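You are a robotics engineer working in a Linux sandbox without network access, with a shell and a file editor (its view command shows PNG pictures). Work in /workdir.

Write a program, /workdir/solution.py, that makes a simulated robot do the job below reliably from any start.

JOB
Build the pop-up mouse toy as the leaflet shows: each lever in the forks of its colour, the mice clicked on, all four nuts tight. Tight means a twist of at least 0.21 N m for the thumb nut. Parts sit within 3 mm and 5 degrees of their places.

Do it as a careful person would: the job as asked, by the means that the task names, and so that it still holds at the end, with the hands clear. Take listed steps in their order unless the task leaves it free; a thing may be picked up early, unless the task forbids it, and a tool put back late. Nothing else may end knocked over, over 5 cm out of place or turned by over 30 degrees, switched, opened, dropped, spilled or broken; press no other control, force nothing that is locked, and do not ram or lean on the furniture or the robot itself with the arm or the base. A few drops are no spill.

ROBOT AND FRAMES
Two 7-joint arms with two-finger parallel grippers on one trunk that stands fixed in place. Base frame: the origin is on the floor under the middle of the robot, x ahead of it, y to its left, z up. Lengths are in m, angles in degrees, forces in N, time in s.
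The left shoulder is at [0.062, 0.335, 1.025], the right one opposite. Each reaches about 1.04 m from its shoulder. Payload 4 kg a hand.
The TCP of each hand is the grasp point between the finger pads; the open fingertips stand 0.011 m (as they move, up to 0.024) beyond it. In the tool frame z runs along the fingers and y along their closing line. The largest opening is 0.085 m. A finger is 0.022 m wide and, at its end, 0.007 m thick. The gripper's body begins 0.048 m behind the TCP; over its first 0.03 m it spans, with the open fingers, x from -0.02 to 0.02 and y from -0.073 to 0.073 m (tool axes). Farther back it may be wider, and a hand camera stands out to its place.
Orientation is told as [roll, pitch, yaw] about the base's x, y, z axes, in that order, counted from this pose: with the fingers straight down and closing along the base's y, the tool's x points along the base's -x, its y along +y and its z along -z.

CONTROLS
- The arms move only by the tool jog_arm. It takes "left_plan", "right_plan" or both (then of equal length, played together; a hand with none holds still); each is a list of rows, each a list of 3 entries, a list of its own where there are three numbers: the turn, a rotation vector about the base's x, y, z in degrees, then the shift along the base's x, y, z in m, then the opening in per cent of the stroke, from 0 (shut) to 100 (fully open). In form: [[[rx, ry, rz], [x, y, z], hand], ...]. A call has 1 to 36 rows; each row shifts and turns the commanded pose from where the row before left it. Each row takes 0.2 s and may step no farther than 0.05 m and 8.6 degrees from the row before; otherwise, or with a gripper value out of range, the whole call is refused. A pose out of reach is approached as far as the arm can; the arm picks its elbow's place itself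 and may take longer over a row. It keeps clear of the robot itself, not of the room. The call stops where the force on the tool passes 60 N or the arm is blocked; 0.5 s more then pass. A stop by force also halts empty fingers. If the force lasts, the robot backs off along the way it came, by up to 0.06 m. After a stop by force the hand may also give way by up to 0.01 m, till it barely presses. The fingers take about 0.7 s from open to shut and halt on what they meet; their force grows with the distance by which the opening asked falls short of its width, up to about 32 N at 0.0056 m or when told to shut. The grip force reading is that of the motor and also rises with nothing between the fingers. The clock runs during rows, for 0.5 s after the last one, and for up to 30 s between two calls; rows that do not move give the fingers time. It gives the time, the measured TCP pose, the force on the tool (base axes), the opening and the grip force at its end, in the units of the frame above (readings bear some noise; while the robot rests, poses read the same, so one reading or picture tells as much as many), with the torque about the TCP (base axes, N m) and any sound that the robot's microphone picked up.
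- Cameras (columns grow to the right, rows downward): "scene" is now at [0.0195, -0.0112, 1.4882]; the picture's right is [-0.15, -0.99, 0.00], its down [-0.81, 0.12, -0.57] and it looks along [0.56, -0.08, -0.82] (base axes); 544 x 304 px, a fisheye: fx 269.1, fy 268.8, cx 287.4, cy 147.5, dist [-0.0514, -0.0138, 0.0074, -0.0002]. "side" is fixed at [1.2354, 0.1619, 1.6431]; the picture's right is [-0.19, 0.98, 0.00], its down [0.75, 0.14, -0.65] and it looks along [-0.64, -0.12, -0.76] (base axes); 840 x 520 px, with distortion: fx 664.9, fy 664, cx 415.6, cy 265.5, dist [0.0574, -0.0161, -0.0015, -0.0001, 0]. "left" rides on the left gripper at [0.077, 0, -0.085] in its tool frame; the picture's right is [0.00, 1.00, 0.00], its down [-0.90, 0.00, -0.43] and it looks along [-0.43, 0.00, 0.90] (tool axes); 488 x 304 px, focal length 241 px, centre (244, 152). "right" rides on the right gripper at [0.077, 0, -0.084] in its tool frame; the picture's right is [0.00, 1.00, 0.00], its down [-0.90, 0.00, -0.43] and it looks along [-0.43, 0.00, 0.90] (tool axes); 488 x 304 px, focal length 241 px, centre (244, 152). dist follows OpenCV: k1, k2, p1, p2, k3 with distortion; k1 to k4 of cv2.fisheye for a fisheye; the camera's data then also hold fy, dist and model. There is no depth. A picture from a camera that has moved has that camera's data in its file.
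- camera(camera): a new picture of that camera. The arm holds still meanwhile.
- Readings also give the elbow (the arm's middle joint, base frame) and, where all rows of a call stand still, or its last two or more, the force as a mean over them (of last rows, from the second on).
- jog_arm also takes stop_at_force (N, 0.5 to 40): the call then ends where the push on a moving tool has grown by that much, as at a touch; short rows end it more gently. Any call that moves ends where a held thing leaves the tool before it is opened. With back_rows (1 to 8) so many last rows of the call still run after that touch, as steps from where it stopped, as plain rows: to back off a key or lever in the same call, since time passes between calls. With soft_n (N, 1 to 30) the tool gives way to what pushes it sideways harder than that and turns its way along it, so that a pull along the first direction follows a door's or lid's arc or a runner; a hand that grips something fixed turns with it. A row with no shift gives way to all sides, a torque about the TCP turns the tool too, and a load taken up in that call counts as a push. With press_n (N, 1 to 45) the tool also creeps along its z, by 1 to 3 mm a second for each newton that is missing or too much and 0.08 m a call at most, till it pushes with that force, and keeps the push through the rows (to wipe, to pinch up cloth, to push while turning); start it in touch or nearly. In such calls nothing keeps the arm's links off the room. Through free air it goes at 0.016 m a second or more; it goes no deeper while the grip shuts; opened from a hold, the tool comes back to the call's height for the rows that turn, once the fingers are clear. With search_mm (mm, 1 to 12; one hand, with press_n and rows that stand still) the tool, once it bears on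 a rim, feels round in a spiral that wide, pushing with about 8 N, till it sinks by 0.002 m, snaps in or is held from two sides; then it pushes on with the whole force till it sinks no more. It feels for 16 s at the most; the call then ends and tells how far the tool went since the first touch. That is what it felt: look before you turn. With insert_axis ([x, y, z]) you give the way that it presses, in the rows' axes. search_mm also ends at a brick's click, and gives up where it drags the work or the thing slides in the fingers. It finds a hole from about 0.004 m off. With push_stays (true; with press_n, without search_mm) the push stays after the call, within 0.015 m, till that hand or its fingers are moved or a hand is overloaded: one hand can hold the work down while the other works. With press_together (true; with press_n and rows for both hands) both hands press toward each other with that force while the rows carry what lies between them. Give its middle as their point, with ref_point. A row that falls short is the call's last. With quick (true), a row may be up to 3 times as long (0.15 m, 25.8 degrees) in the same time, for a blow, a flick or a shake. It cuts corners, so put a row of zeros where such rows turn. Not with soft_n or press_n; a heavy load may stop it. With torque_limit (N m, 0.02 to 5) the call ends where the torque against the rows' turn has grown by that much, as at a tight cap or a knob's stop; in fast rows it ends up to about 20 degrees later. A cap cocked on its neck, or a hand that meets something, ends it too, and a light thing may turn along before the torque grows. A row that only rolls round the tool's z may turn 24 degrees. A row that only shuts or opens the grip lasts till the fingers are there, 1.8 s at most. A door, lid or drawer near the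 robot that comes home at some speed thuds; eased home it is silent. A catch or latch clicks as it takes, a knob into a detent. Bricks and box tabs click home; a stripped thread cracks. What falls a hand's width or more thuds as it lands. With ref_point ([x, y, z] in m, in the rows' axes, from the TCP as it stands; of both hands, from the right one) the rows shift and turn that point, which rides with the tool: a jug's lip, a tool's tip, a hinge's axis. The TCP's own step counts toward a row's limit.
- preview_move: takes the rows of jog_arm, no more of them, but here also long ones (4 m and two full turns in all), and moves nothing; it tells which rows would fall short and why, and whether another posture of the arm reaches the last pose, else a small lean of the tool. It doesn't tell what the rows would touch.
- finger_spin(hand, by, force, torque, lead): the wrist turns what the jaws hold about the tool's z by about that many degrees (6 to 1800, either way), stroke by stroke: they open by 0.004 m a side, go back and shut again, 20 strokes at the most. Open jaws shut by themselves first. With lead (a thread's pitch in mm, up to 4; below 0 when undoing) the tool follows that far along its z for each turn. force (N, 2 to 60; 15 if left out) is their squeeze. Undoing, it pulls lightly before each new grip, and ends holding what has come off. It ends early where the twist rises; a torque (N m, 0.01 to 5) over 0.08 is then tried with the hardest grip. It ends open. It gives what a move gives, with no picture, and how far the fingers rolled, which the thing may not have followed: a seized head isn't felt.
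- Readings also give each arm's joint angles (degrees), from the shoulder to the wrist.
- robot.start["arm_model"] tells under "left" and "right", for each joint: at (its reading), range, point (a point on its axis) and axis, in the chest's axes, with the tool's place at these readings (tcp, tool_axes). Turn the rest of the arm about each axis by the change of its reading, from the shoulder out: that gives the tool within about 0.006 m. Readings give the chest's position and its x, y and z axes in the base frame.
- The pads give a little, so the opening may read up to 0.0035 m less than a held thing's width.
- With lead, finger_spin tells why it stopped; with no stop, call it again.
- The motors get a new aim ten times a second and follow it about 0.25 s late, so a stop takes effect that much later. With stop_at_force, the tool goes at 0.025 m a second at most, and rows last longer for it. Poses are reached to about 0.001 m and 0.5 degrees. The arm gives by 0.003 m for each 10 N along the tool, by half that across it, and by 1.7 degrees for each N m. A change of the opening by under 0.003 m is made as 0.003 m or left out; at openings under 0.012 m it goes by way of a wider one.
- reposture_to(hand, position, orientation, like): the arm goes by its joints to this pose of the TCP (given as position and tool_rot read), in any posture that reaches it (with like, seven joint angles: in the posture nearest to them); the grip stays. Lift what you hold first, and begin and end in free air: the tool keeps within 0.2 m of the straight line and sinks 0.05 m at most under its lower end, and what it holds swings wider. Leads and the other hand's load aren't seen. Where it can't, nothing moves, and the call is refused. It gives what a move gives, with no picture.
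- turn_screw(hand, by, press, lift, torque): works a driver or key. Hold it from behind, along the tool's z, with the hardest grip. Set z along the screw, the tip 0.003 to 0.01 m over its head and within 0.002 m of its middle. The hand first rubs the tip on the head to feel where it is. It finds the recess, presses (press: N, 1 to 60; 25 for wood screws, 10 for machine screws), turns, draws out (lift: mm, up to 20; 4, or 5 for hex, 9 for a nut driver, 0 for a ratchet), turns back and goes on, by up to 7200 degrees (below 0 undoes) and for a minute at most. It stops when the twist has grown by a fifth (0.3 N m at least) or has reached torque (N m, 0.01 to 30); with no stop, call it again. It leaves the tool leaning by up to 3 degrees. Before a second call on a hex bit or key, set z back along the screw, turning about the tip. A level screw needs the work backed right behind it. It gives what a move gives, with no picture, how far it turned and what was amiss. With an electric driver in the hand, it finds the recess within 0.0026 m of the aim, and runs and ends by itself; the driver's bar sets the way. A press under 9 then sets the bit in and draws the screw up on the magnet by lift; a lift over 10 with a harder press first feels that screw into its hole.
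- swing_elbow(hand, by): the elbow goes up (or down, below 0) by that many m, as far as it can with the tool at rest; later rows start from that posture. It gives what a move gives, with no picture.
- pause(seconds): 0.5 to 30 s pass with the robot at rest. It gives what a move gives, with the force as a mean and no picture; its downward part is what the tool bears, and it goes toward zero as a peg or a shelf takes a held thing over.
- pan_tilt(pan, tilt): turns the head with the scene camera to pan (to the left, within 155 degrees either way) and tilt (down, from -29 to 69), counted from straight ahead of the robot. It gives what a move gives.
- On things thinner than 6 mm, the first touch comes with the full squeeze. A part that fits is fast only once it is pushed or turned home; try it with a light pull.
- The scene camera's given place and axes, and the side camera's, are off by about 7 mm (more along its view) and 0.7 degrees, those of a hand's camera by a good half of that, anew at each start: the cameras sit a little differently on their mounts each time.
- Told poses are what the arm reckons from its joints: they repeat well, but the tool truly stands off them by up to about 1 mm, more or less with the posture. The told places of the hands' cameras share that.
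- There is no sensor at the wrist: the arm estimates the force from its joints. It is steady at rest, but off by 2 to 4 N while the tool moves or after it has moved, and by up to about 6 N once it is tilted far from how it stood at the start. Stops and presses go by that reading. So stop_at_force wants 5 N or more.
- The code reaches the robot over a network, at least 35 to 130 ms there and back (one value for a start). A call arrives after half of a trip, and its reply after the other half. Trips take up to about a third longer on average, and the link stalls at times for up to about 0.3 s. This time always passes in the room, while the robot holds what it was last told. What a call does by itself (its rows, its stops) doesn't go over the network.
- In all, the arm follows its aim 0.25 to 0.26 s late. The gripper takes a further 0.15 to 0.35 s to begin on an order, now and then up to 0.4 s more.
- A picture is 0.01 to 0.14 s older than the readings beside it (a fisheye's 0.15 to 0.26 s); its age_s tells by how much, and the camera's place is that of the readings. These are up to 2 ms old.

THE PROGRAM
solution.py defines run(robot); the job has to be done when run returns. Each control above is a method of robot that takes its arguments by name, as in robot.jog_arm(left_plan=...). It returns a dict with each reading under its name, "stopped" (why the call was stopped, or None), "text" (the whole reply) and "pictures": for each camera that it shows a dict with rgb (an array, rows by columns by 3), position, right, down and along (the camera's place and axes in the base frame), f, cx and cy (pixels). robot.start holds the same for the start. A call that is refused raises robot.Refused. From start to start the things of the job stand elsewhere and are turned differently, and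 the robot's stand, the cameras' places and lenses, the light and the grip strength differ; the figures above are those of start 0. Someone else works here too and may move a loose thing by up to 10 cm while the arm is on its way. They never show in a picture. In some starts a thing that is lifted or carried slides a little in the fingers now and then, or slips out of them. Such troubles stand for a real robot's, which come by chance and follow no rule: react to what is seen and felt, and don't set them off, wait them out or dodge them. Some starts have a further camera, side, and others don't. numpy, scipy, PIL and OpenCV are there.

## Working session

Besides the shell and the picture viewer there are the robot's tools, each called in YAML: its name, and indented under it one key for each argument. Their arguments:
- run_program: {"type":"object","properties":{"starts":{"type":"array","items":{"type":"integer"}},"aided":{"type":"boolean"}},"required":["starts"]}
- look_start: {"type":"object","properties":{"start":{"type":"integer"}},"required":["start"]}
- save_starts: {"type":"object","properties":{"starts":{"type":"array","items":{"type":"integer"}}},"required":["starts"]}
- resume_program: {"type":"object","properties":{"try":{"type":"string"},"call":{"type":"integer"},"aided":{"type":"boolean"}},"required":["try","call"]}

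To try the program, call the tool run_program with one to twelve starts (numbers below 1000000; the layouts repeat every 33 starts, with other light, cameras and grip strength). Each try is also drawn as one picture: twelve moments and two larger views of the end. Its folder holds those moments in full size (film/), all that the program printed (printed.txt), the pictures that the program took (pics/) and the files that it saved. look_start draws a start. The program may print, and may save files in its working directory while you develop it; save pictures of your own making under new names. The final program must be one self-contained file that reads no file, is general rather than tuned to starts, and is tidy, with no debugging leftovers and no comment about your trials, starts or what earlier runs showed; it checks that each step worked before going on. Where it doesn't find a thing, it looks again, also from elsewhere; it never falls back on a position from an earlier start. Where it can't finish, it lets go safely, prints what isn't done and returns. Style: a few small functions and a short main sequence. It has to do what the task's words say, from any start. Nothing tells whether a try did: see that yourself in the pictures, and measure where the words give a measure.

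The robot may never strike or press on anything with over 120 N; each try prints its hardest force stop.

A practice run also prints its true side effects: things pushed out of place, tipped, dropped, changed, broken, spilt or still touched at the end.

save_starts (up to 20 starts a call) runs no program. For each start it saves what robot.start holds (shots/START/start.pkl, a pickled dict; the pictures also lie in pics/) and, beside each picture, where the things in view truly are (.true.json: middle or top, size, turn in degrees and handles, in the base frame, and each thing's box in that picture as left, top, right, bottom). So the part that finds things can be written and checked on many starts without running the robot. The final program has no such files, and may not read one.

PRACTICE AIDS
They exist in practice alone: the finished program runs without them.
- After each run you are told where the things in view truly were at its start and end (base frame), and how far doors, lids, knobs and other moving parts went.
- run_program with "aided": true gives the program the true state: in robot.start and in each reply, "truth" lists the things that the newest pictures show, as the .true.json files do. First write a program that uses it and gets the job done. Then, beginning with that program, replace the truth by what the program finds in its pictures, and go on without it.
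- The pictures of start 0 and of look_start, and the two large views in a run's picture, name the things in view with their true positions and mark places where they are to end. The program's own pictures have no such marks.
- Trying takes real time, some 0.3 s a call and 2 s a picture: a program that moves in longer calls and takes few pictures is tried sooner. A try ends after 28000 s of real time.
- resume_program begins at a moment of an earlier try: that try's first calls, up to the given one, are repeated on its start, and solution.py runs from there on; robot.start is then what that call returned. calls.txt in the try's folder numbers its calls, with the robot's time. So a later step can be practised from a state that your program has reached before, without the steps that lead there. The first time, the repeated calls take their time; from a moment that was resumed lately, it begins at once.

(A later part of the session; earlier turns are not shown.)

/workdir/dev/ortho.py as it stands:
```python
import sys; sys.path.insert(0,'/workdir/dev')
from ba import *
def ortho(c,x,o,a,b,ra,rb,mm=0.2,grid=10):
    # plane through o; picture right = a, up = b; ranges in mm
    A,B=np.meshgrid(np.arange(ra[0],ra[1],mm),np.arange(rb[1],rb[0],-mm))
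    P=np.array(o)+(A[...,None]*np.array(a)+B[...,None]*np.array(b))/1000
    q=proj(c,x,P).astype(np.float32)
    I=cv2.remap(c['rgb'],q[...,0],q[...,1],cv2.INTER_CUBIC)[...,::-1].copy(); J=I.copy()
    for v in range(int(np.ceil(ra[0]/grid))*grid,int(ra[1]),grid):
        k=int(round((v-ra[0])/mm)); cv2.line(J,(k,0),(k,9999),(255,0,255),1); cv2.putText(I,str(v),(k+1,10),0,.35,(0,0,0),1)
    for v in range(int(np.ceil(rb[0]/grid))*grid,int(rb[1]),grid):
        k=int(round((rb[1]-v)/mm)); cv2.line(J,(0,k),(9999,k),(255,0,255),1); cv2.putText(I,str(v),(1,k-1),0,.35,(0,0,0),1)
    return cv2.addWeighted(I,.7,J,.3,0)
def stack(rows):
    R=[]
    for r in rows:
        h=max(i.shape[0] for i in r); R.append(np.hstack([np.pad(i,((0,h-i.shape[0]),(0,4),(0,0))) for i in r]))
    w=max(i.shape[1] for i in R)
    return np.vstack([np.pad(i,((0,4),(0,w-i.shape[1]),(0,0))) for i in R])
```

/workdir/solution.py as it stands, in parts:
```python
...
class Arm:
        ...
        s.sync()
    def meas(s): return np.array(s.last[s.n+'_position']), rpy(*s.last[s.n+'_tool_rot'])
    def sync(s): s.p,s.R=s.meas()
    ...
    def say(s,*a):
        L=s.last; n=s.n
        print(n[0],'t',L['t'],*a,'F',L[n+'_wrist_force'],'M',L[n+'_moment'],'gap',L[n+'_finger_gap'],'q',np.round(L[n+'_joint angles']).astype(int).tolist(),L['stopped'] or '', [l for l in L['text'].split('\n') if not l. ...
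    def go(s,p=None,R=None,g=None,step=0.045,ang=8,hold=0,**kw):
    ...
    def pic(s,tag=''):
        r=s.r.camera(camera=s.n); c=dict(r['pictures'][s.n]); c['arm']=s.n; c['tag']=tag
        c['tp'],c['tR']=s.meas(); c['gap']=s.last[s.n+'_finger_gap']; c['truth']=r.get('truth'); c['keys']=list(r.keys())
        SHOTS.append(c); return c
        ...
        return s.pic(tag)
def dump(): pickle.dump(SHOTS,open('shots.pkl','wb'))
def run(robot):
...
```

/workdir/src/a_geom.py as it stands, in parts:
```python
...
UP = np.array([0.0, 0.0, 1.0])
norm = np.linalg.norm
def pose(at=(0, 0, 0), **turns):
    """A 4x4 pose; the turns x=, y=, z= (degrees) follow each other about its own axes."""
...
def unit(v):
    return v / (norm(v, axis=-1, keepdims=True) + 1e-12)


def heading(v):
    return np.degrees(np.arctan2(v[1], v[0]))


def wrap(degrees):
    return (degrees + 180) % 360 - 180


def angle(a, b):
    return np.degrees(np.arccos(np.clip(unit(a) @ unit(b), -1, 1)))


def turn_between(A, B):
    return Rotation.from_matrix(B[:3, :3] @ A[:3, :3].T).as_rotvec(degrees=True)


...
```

```bash
cd /workdir; cat > dev/surv.py <<'E'
import pickle
def hand(at, yaw, lean=0):
    return pose(at, z=yaw, y=180 + lean)
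class Arm:
    def __init__(self, robot, side):
        self.robot, self.side, self.sign = robot, side, 1 if side=='left' else -1
        self.shoulder = np.array([0.061, 0.332*self.sign, 1.025])
        self.reading = robot.start; self.aim = self.tool; self.opening=100
    @property
    def tool(self):
        roll, pitch, yaw = self.reading[self.side + '_tool_rot']
        return pose(self.reading[self.side + '_position'], z=yaw, y=pitch, x=roll) @ pose(y=180)
    def split(self, T):
        axis = np.cross(-UP, T[:3, 2])
        swing = unit(axis) * angle(-UP, T[:3, 2])
        upright = Rotation.from_rotvec(-swing, degrees=True).apply(T[:3, 0])
        bearing = heading(T[:3, 3] - self.shoulder)
        return np.r_[T[:3, 3], swing, bearing + wrap(heading(upright) - bearing)]
    @staticmethod
    def join(v):
        T = pose(v[:3], z=v[6] + 180, y=180)
        T[:3, :3] = Rotation.from_rotvec(v[3:6], degrees=True).as_matrix() @ T[:3, :3]
        return T
    def move(self, *targets, step=0.048, rest=0, **options):
        rows=[]; at=self.aim.copy()
        for T in targets:
            a,b=self.split(at),self.split(T); d=b-a
            n=int(np.ceil(max(norm(d[:3])/step, np.hypot(norm(d[3:6]),d[6])/7.8,1e-3)))
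            for k in range(1,n+1):
                G=self.join(a+d*k/n); turn=turn_between(at,G).round(1); shift=(G[:3,3]-at[:3,3]).round(4)
                at[:3,:3]=Rotation.from_rotvec(turn,degrees=True).as_matrix()@at[:3,:3]; at[:3,3]+=shift
                rows.append([turn.tolist(),shift.tolist(),self.opening])
        rows+=[[[0,0,0],[0,0,0],self.opening]]*rest
        for i in range(0,len(rows),36):
            self.reading=self.robot.jog_arm(**{self.side+'_plan':rows[i:i+36]},**options)
        self.aim=at
        LOG.append(f"{self.side} {self.reading['t']} {((self.tool-at)[:3,3]*1000).round(1)} {turn_between(at,self.tool).round(1)} {self.reading[self.side+'_joint angles']}")
        if norm((self.tool-at)[:3,3])>.004: self.aim=self.tool; LOG.append(self.reading['text'][:200])
    def pic(self,tag=''):
        r=self.robot.camera(camera=self.side); c=dict(r['pictures'][self.side]); c['arm']=self.side; c['tag']=tag
        c['tp'],c['tR']=self.tool[:3,3],self.tool[:3,:3]; c['gap']=self.reading[self.side+'_finger_gap']; c['truth']=r.get('truth')
        SHOTS.append(c)
SHOTS=[]; LOG=[]
def run(robot):
    L,R=Arm(robot,'left'),Arm(robot,'right')
    for A in(L,R):
        A.reading=robot.reposture_to(hand=A.side,position=[0.45,0.48*A.sign,1.0],orientation=[0,0,180],like=[0,20,0,90,0,70,0]); A.aim=A.tool
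    for A in(L,R):
        for x,y in[(.45,.5),(.45,.28),(.45,.06),(.68,.06),(.68,.28),(.68,.5)]:
            A.move(hand([x,y*A.sign,.97],180,25),rest=1); A.pic('survey')
        A.move(hand([0.45,0.48*A.sign,1.0],180))
    if HAND:
        L.move(hand([.5,.15,.93],180)); R.move(hand([.5,-.03,.96],90,-60),rest=1); R.pic('hand')
        L.move(hand([.5,.15,.93],270),rest=1); R.pic('hand')
        L.opening=30; L.move(hand([.5,.15,.93],270),rest=4); R.pic('hand')
        r=robot.preview_move(left_plan=[[[0,0,0],[.1,0,0],30],[[0,0,0],[.5,0,0],30]]); print(r)
        r=robot.preview_move(left_plan=[[[0,0,0],[.1,0,0],30]]); print(r)
        print('\n'.join(LOG))
    pickle.dump((SHOTS,{k:v for k,v in robot.start.items()}),open('shots.pkl','wb'))
E
(cat src/a_geom.py; echo HAND=1; cat dev/surv.py) > solution.py; python3 -c "
import solution as s, numpy as np
print(s.hand([0,0,0],180,25).round(2)); print(s.hand([0,0,0],90,-60).round(2))"
```

```text
[[ 0.91 -0.    0.42  0.  ]
 [-0.   -1.   -0.    0.  ]
 [ 0.42  0.   -0.91  0.  ]
 [ 0.    0.    0.    1.  ]]
[[-0.   -1.    0.    0.  ]
 [-0.5   0.    0.87  0.  ]
 [-0.87  0.   -0.5   0.  ]
 [ 0.    0.    0.    1.  ]]
```

run_program:
  starts: [99]
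  aided: true

```text
start 99: the program ran to its end; ended at 56 s after 37 calls; force stops 0; side effects: none; picture: runs/007_start99/film.png
truly, at the start (base frame, m): toy base middle [0.7, 0.004, 0.795], turned -87.0 degrees; red paddle lever middle [0.704, 0.283, 0.78], turned -90.0 degrees; green paddle lever middle [0.743, 0.46, 0.776], turned -33.0 degrees; blue paddle lever middle [0.704, 0.219, 0.78], turned -90.0 degrees; white paddle lever middle [0.704, 0.347, 0.78], turned -90.0 degrees; wooden spacer middle [0.611, -0.499, 0.778], turned -15.0 degrees; wooden spacer middle [0.64, -0.263, 0.783], turned -90.0 degrees; wooden spacer middle [0.64, -0.327, 0.783], turned -90.0 degrees; wooden spacer middle [0.505, -0.015, 0.778], turned -124.0 degrees; cheese board middle [0.735, -0.295, 0.775], turned -90.0 degrees; mouse head middle [0.597, 0.251, 0.766], turned -108.0 degrees; mouse head middle [0.57, 0.347, 0.768], turned -90.0 degrees; mouse head middle [0.482, 0.368, 0.76], turned -138.0 degrees; mouse head middle [0.622, 0.526, 0.76], turned 87.0 degrees; thumb nut middle [0.563, -0.302, 0.762], turned -141.0 degrees; thumb nut middle [0.561, -0.074, 0.757], turned 21.0 degrees
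truly, at the end (base frame, m): toy base middle [0.7, 0.004, 0.795], turned -87.0 degrees; red paddle lever middle [0.704, 0.283, 0.78], turned -90.0 degrees; green paddle lever middle [0.743, 0.46, 0.776], turned -33.0 degrees; blue paddle lever middle [0.704, 0.219, 0.78], turned -90.0 degrees; white paddle lever middle [0.704, 0.347, 0.78], turned -90.0 degrees; wooden spacer middle [0.611, -0.499, 0.778], turned -15.0 degrees; wooden spacer middle [0.64, -0.263, 0.783], turned -90.0 degrees; wooden spacer middle [0.64, -0.327, 0.783], turned -90.0 degrees; wooden spacer middle [0.505, -0.015, 0.778], turned -124.0 degrees; cheese board middle [0.735, -0.295, 0.775], turned -90.0 degrees; mouse head middle [0.597, 0.251, 0.766], turned -108.0 degrees; mouse head middle [0.57, 0.347, 0.768], turned -90.0 degrees; mouse head middle [0.482, 0.368, 0.76], turned -138.0 degrees; mouse head middle [0.622, 0.526, 0.76], turned 87.0 degrees; thumb nut middle [0.563, -0.302, 0.762], turned -141.0 degrees; thumb nut middle [0.561, -0.074, 0.757], turned 21.0 degrees
90.0, 'tilt': 0, 'foot_top_z': [0.771, 0.779]}, {'name': 'mouse head', 'centre': [0.597, 0.251, 0.766], 'size': [0.022, 0.022, 0.027], 'yaw': -108.0, 'tilt': 90, 'foot_top_z': [0.755, 0.777]}, {'name': 'mouse head', 'centre': [0.57, 0.347, 0.768], 'size': [0.022, 0.022, 0.027], 'yaw': -90.0, 'tilt': 0, 'foot_top_z': [0.755, 0.782]}, {'name': 'mouse head', 'centre': [0.482, 0.368, 0.76], 'size': [0.022, 0.022, 0.027], 'yaw': -138.0, 'tilt': 103, 'foot_top_z': [0.744, 0.776]}, {'name': 'mouse head', 'centre': [0.622, 0.526, 0.76], 'size': [0.022, 0.022, 0.027], 'yaw': 87.0, 'tilt': 103, 'foot_top_z': [0.744, 0.776]}, {'name': 'thumb nut', 'centre': [0.563, -0.302, 0.762], 'size': [0.029, 0.029, 0.015], 'yaw': -141.0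, 'tilt': 0, 'foot_top_z': [0.755, 0.77]}, {'name': 'thumb nut', 'centre': [0.561, -0.074, 0.757], 'size': [0.029, 0.029, 0.015], 'yaw': 21.0, 'tilt': 0, 'foot_top_z': [0.75, 0.765]}], 'pictures': {}}
left 16.4 [ 0.6 -0.1  0.7] [ 0.2  0.2 -0.1] [-37.0, 8.4, -4.2, 118.8, -22.9, 33.8, 50.1]
left 18.6 [ 0.6 -0.3  0.3] [ 0.1  0.2 -0.1] [20.5, 2.2, 10.2, 125.9, 8.4, 27.8, -16.7]
left 20.8 [ 0.1 -0.9 -0.1] [ 0.4  0.1 -0.1] [53.3, 16.1, 9.0, 108.5, 23.7, 40.1, -60.9]
left 22.7 [ 0.9  0.4 -0.2] [ 0.4  0.2 -0.1] [31.1, 38.7, 4.3, 70.3, 11.8, 49.7, -33.9]
left 24.8 [-0.2 -0.6  0.7] [ 0.4 -0.  -0.1] [4.9, 30.0, -1.6, 86.2, 5.7, 39.2, -9.5]
left 26.9 [ 0.7 -0.1 -0. ] [ 0.5  0.1 -0. ] [-24.7, 33.7, -9.4, 80.2, -2.8, 42.5, 19.9]
left 28.8 [ 0.1 -0.2  0.6] [ 0.4 -0.2 -0.1] [-25.6, 17.4, -6.1, 94.5, 2.3, 67.9, 19.0]
right 30.4 [-0.3  0.   1.1] [-0.2 -0.4  0.1] [-34.1, 8.0, -0.6, 119.5, -25.1, 33.5, 52.4]
right 32.6 [0.1 0.8 0.7] [-0.2 -0.4  0.1] [15.2, 2.1, 4.3, 126.3, 10.2, 27.1, -18.8]
right 34.8 [-0.7  0.6  0.4] [-0.2 -0.3  0.1] [54.0, 15.8, 9.6, 109.1, 24.2, 39.6, -61.7]
right 36.8 [-0.4 -0.2 -0.2] [-0.2 -0.2  0.1] [31.4, 38.3, 4.6, 71.2, 11.9, 48.8, -34.3]
right 38.9 [-0.3  0.   1.1] [-0.1 -0.4  0. ] [4.7, 29.7, -1.7, 86.7, 5.5, 38.5, -9.4]
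right 40.9 [-0.8  0.4  0.7] [-0.1 -0.3  0.1] [-25.2, 33.4, -9.8, 80.9, -3.3, 41.9, 20.2]
right 42.6 [-0.5  0.5  1.4] [-0.1 -0.7 -0.1] [-26.2, 17.1, -6.4, 94.8, 1.8, 67.5, 19.2]
left 45.6 [1.1 0.6 0. ] [ 0.2 -0.1 -0.1] [14.2, 29.5, -12.1, 90.3, 7.0, 61.0, -28.1]
right 49.4 [0.3 0.4 0.5] [-0.4  0.  -0. ] [-6.8, 37.5, -16.2, 105.5, -66.8, 55.6, -46.6]
left 53.5 [ 0.3 -0.4 -0.6] [-0.1  0.  -0.2] [28.0, 28.6, 9.0, 91.1, -5.1, 60.6, -107.3]
left 56.0 [ 0.4 -0.4 -0.4] [-0.1  0.  -0.2] [28.0, 28.6, 9.0, 91.1, -5.1, 60.6, -107.3]
```

```bash
cd /workdir; python3 - <<'E'
import sys,glob; sys.path.insert(0,'/workdir/dev')
from ortho import *
S,st=pickle.load(open(glob.glob('runs/*start99/shots.pkl')[0],'rb'))
H=[c for c in S if c['tag']=='hand']; z=np.zeros(6)
im=[ortho(H[i],z,[.5,.15,.93],[1,0,0],[0,0,1],(-130,130),(-40,160),.45,20) for i in(0,1,2)]
F=[cv2.resize(c['rgb'][...,::-1],None,fx=.9,fy=.9,interpolation=cv2.INTER_AREA) for c in S if c['tag']=='survey']
cv2.imwrite('/tmp/a.png',stack([im,F[0:4],F[4:8],F[8:]]))
E
```

```text
(no output)
```

View /tmp/a.png

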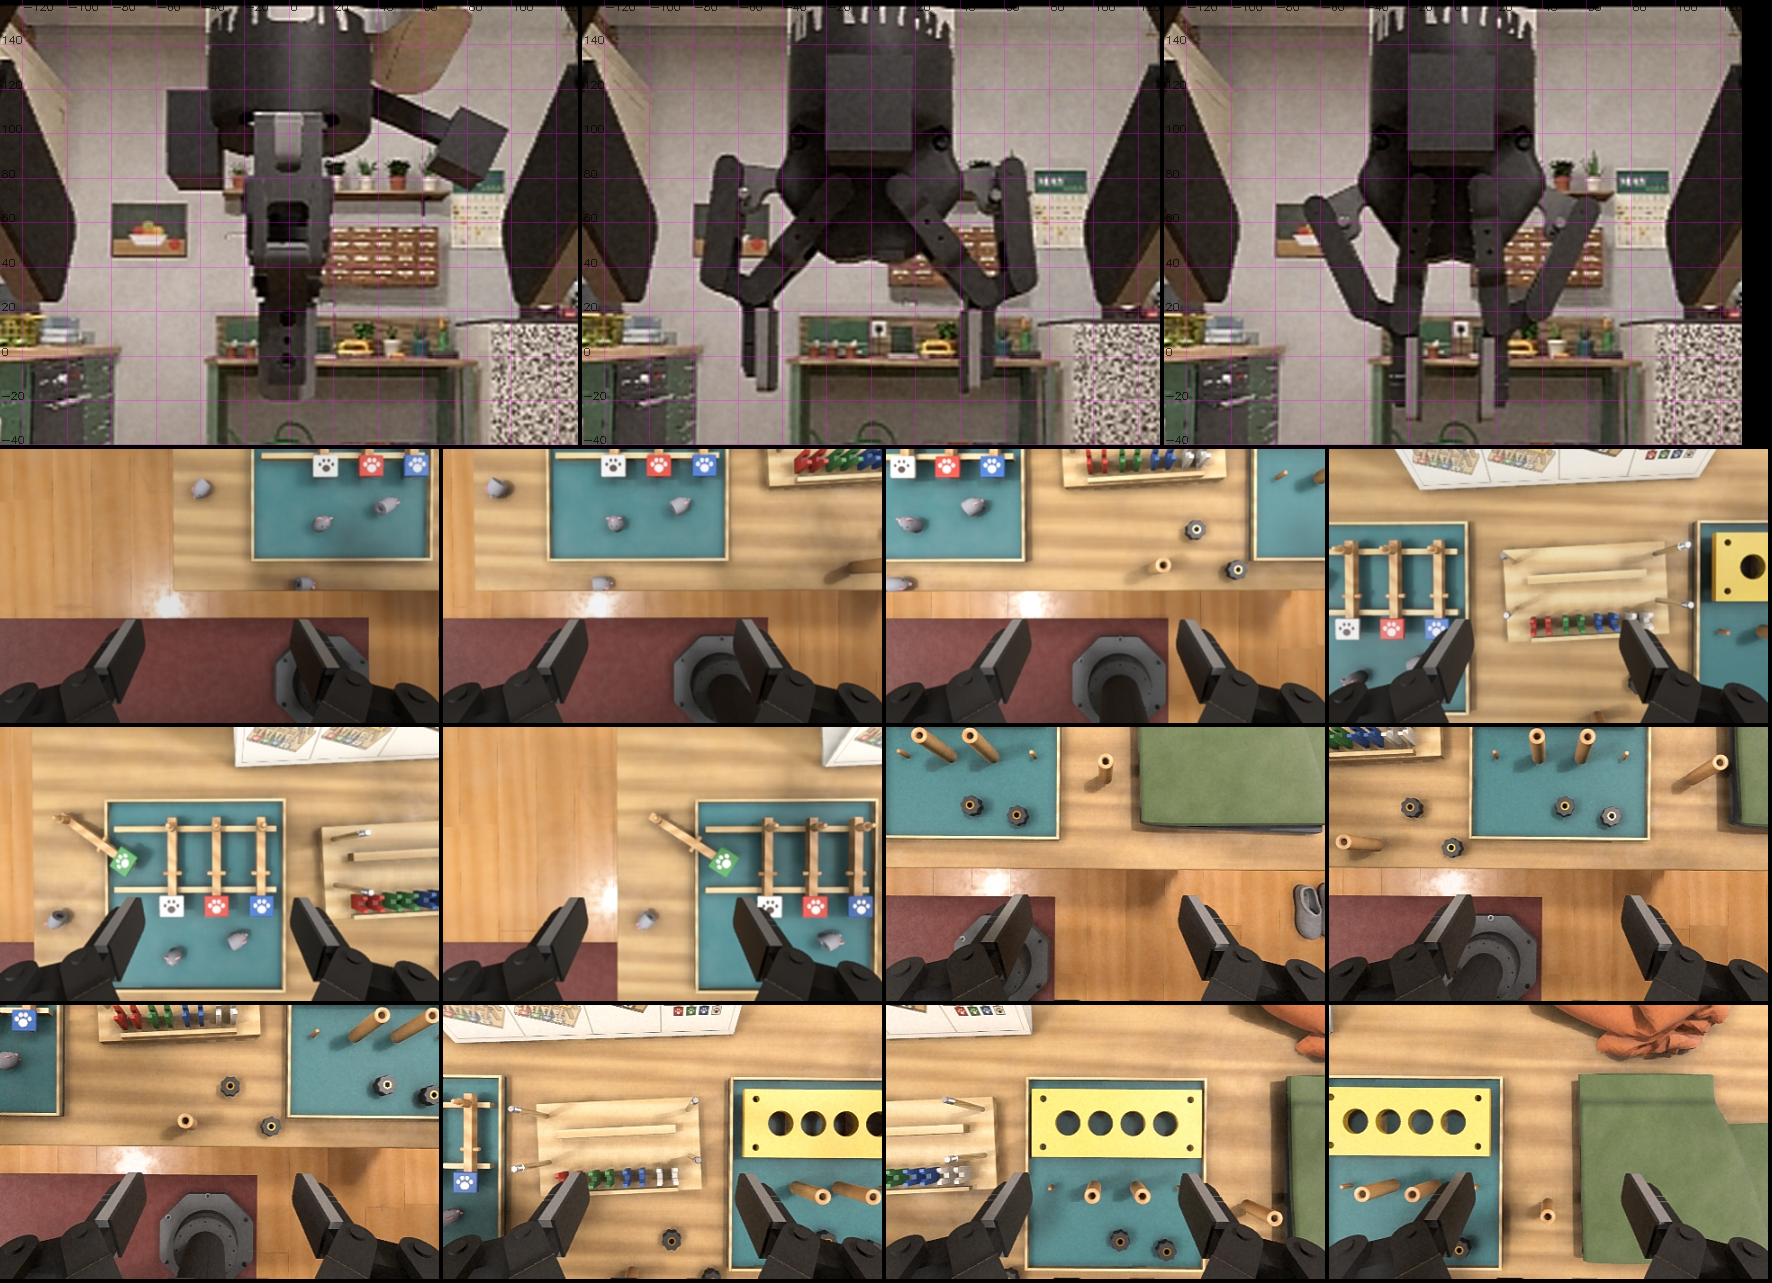

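```bash
cd /workdir; sed -i 's/for x,y in\[(.45,.5),(.45,.28),(.45,.06),(.68,.06),(.68,.28),(.68,.5)\]:/for x,y in[(.42,.5),(.42,.3),(.42,.1),(.58,.1),(.58,.3),(.58,.5),(.74,.5),(.74,.3),(.74,.1)]:/' dev/surv.py; (cat src/a_geom.py; echo HAND=0; cat dev/surv.py) > solution.py
```

```text
(no output)
```

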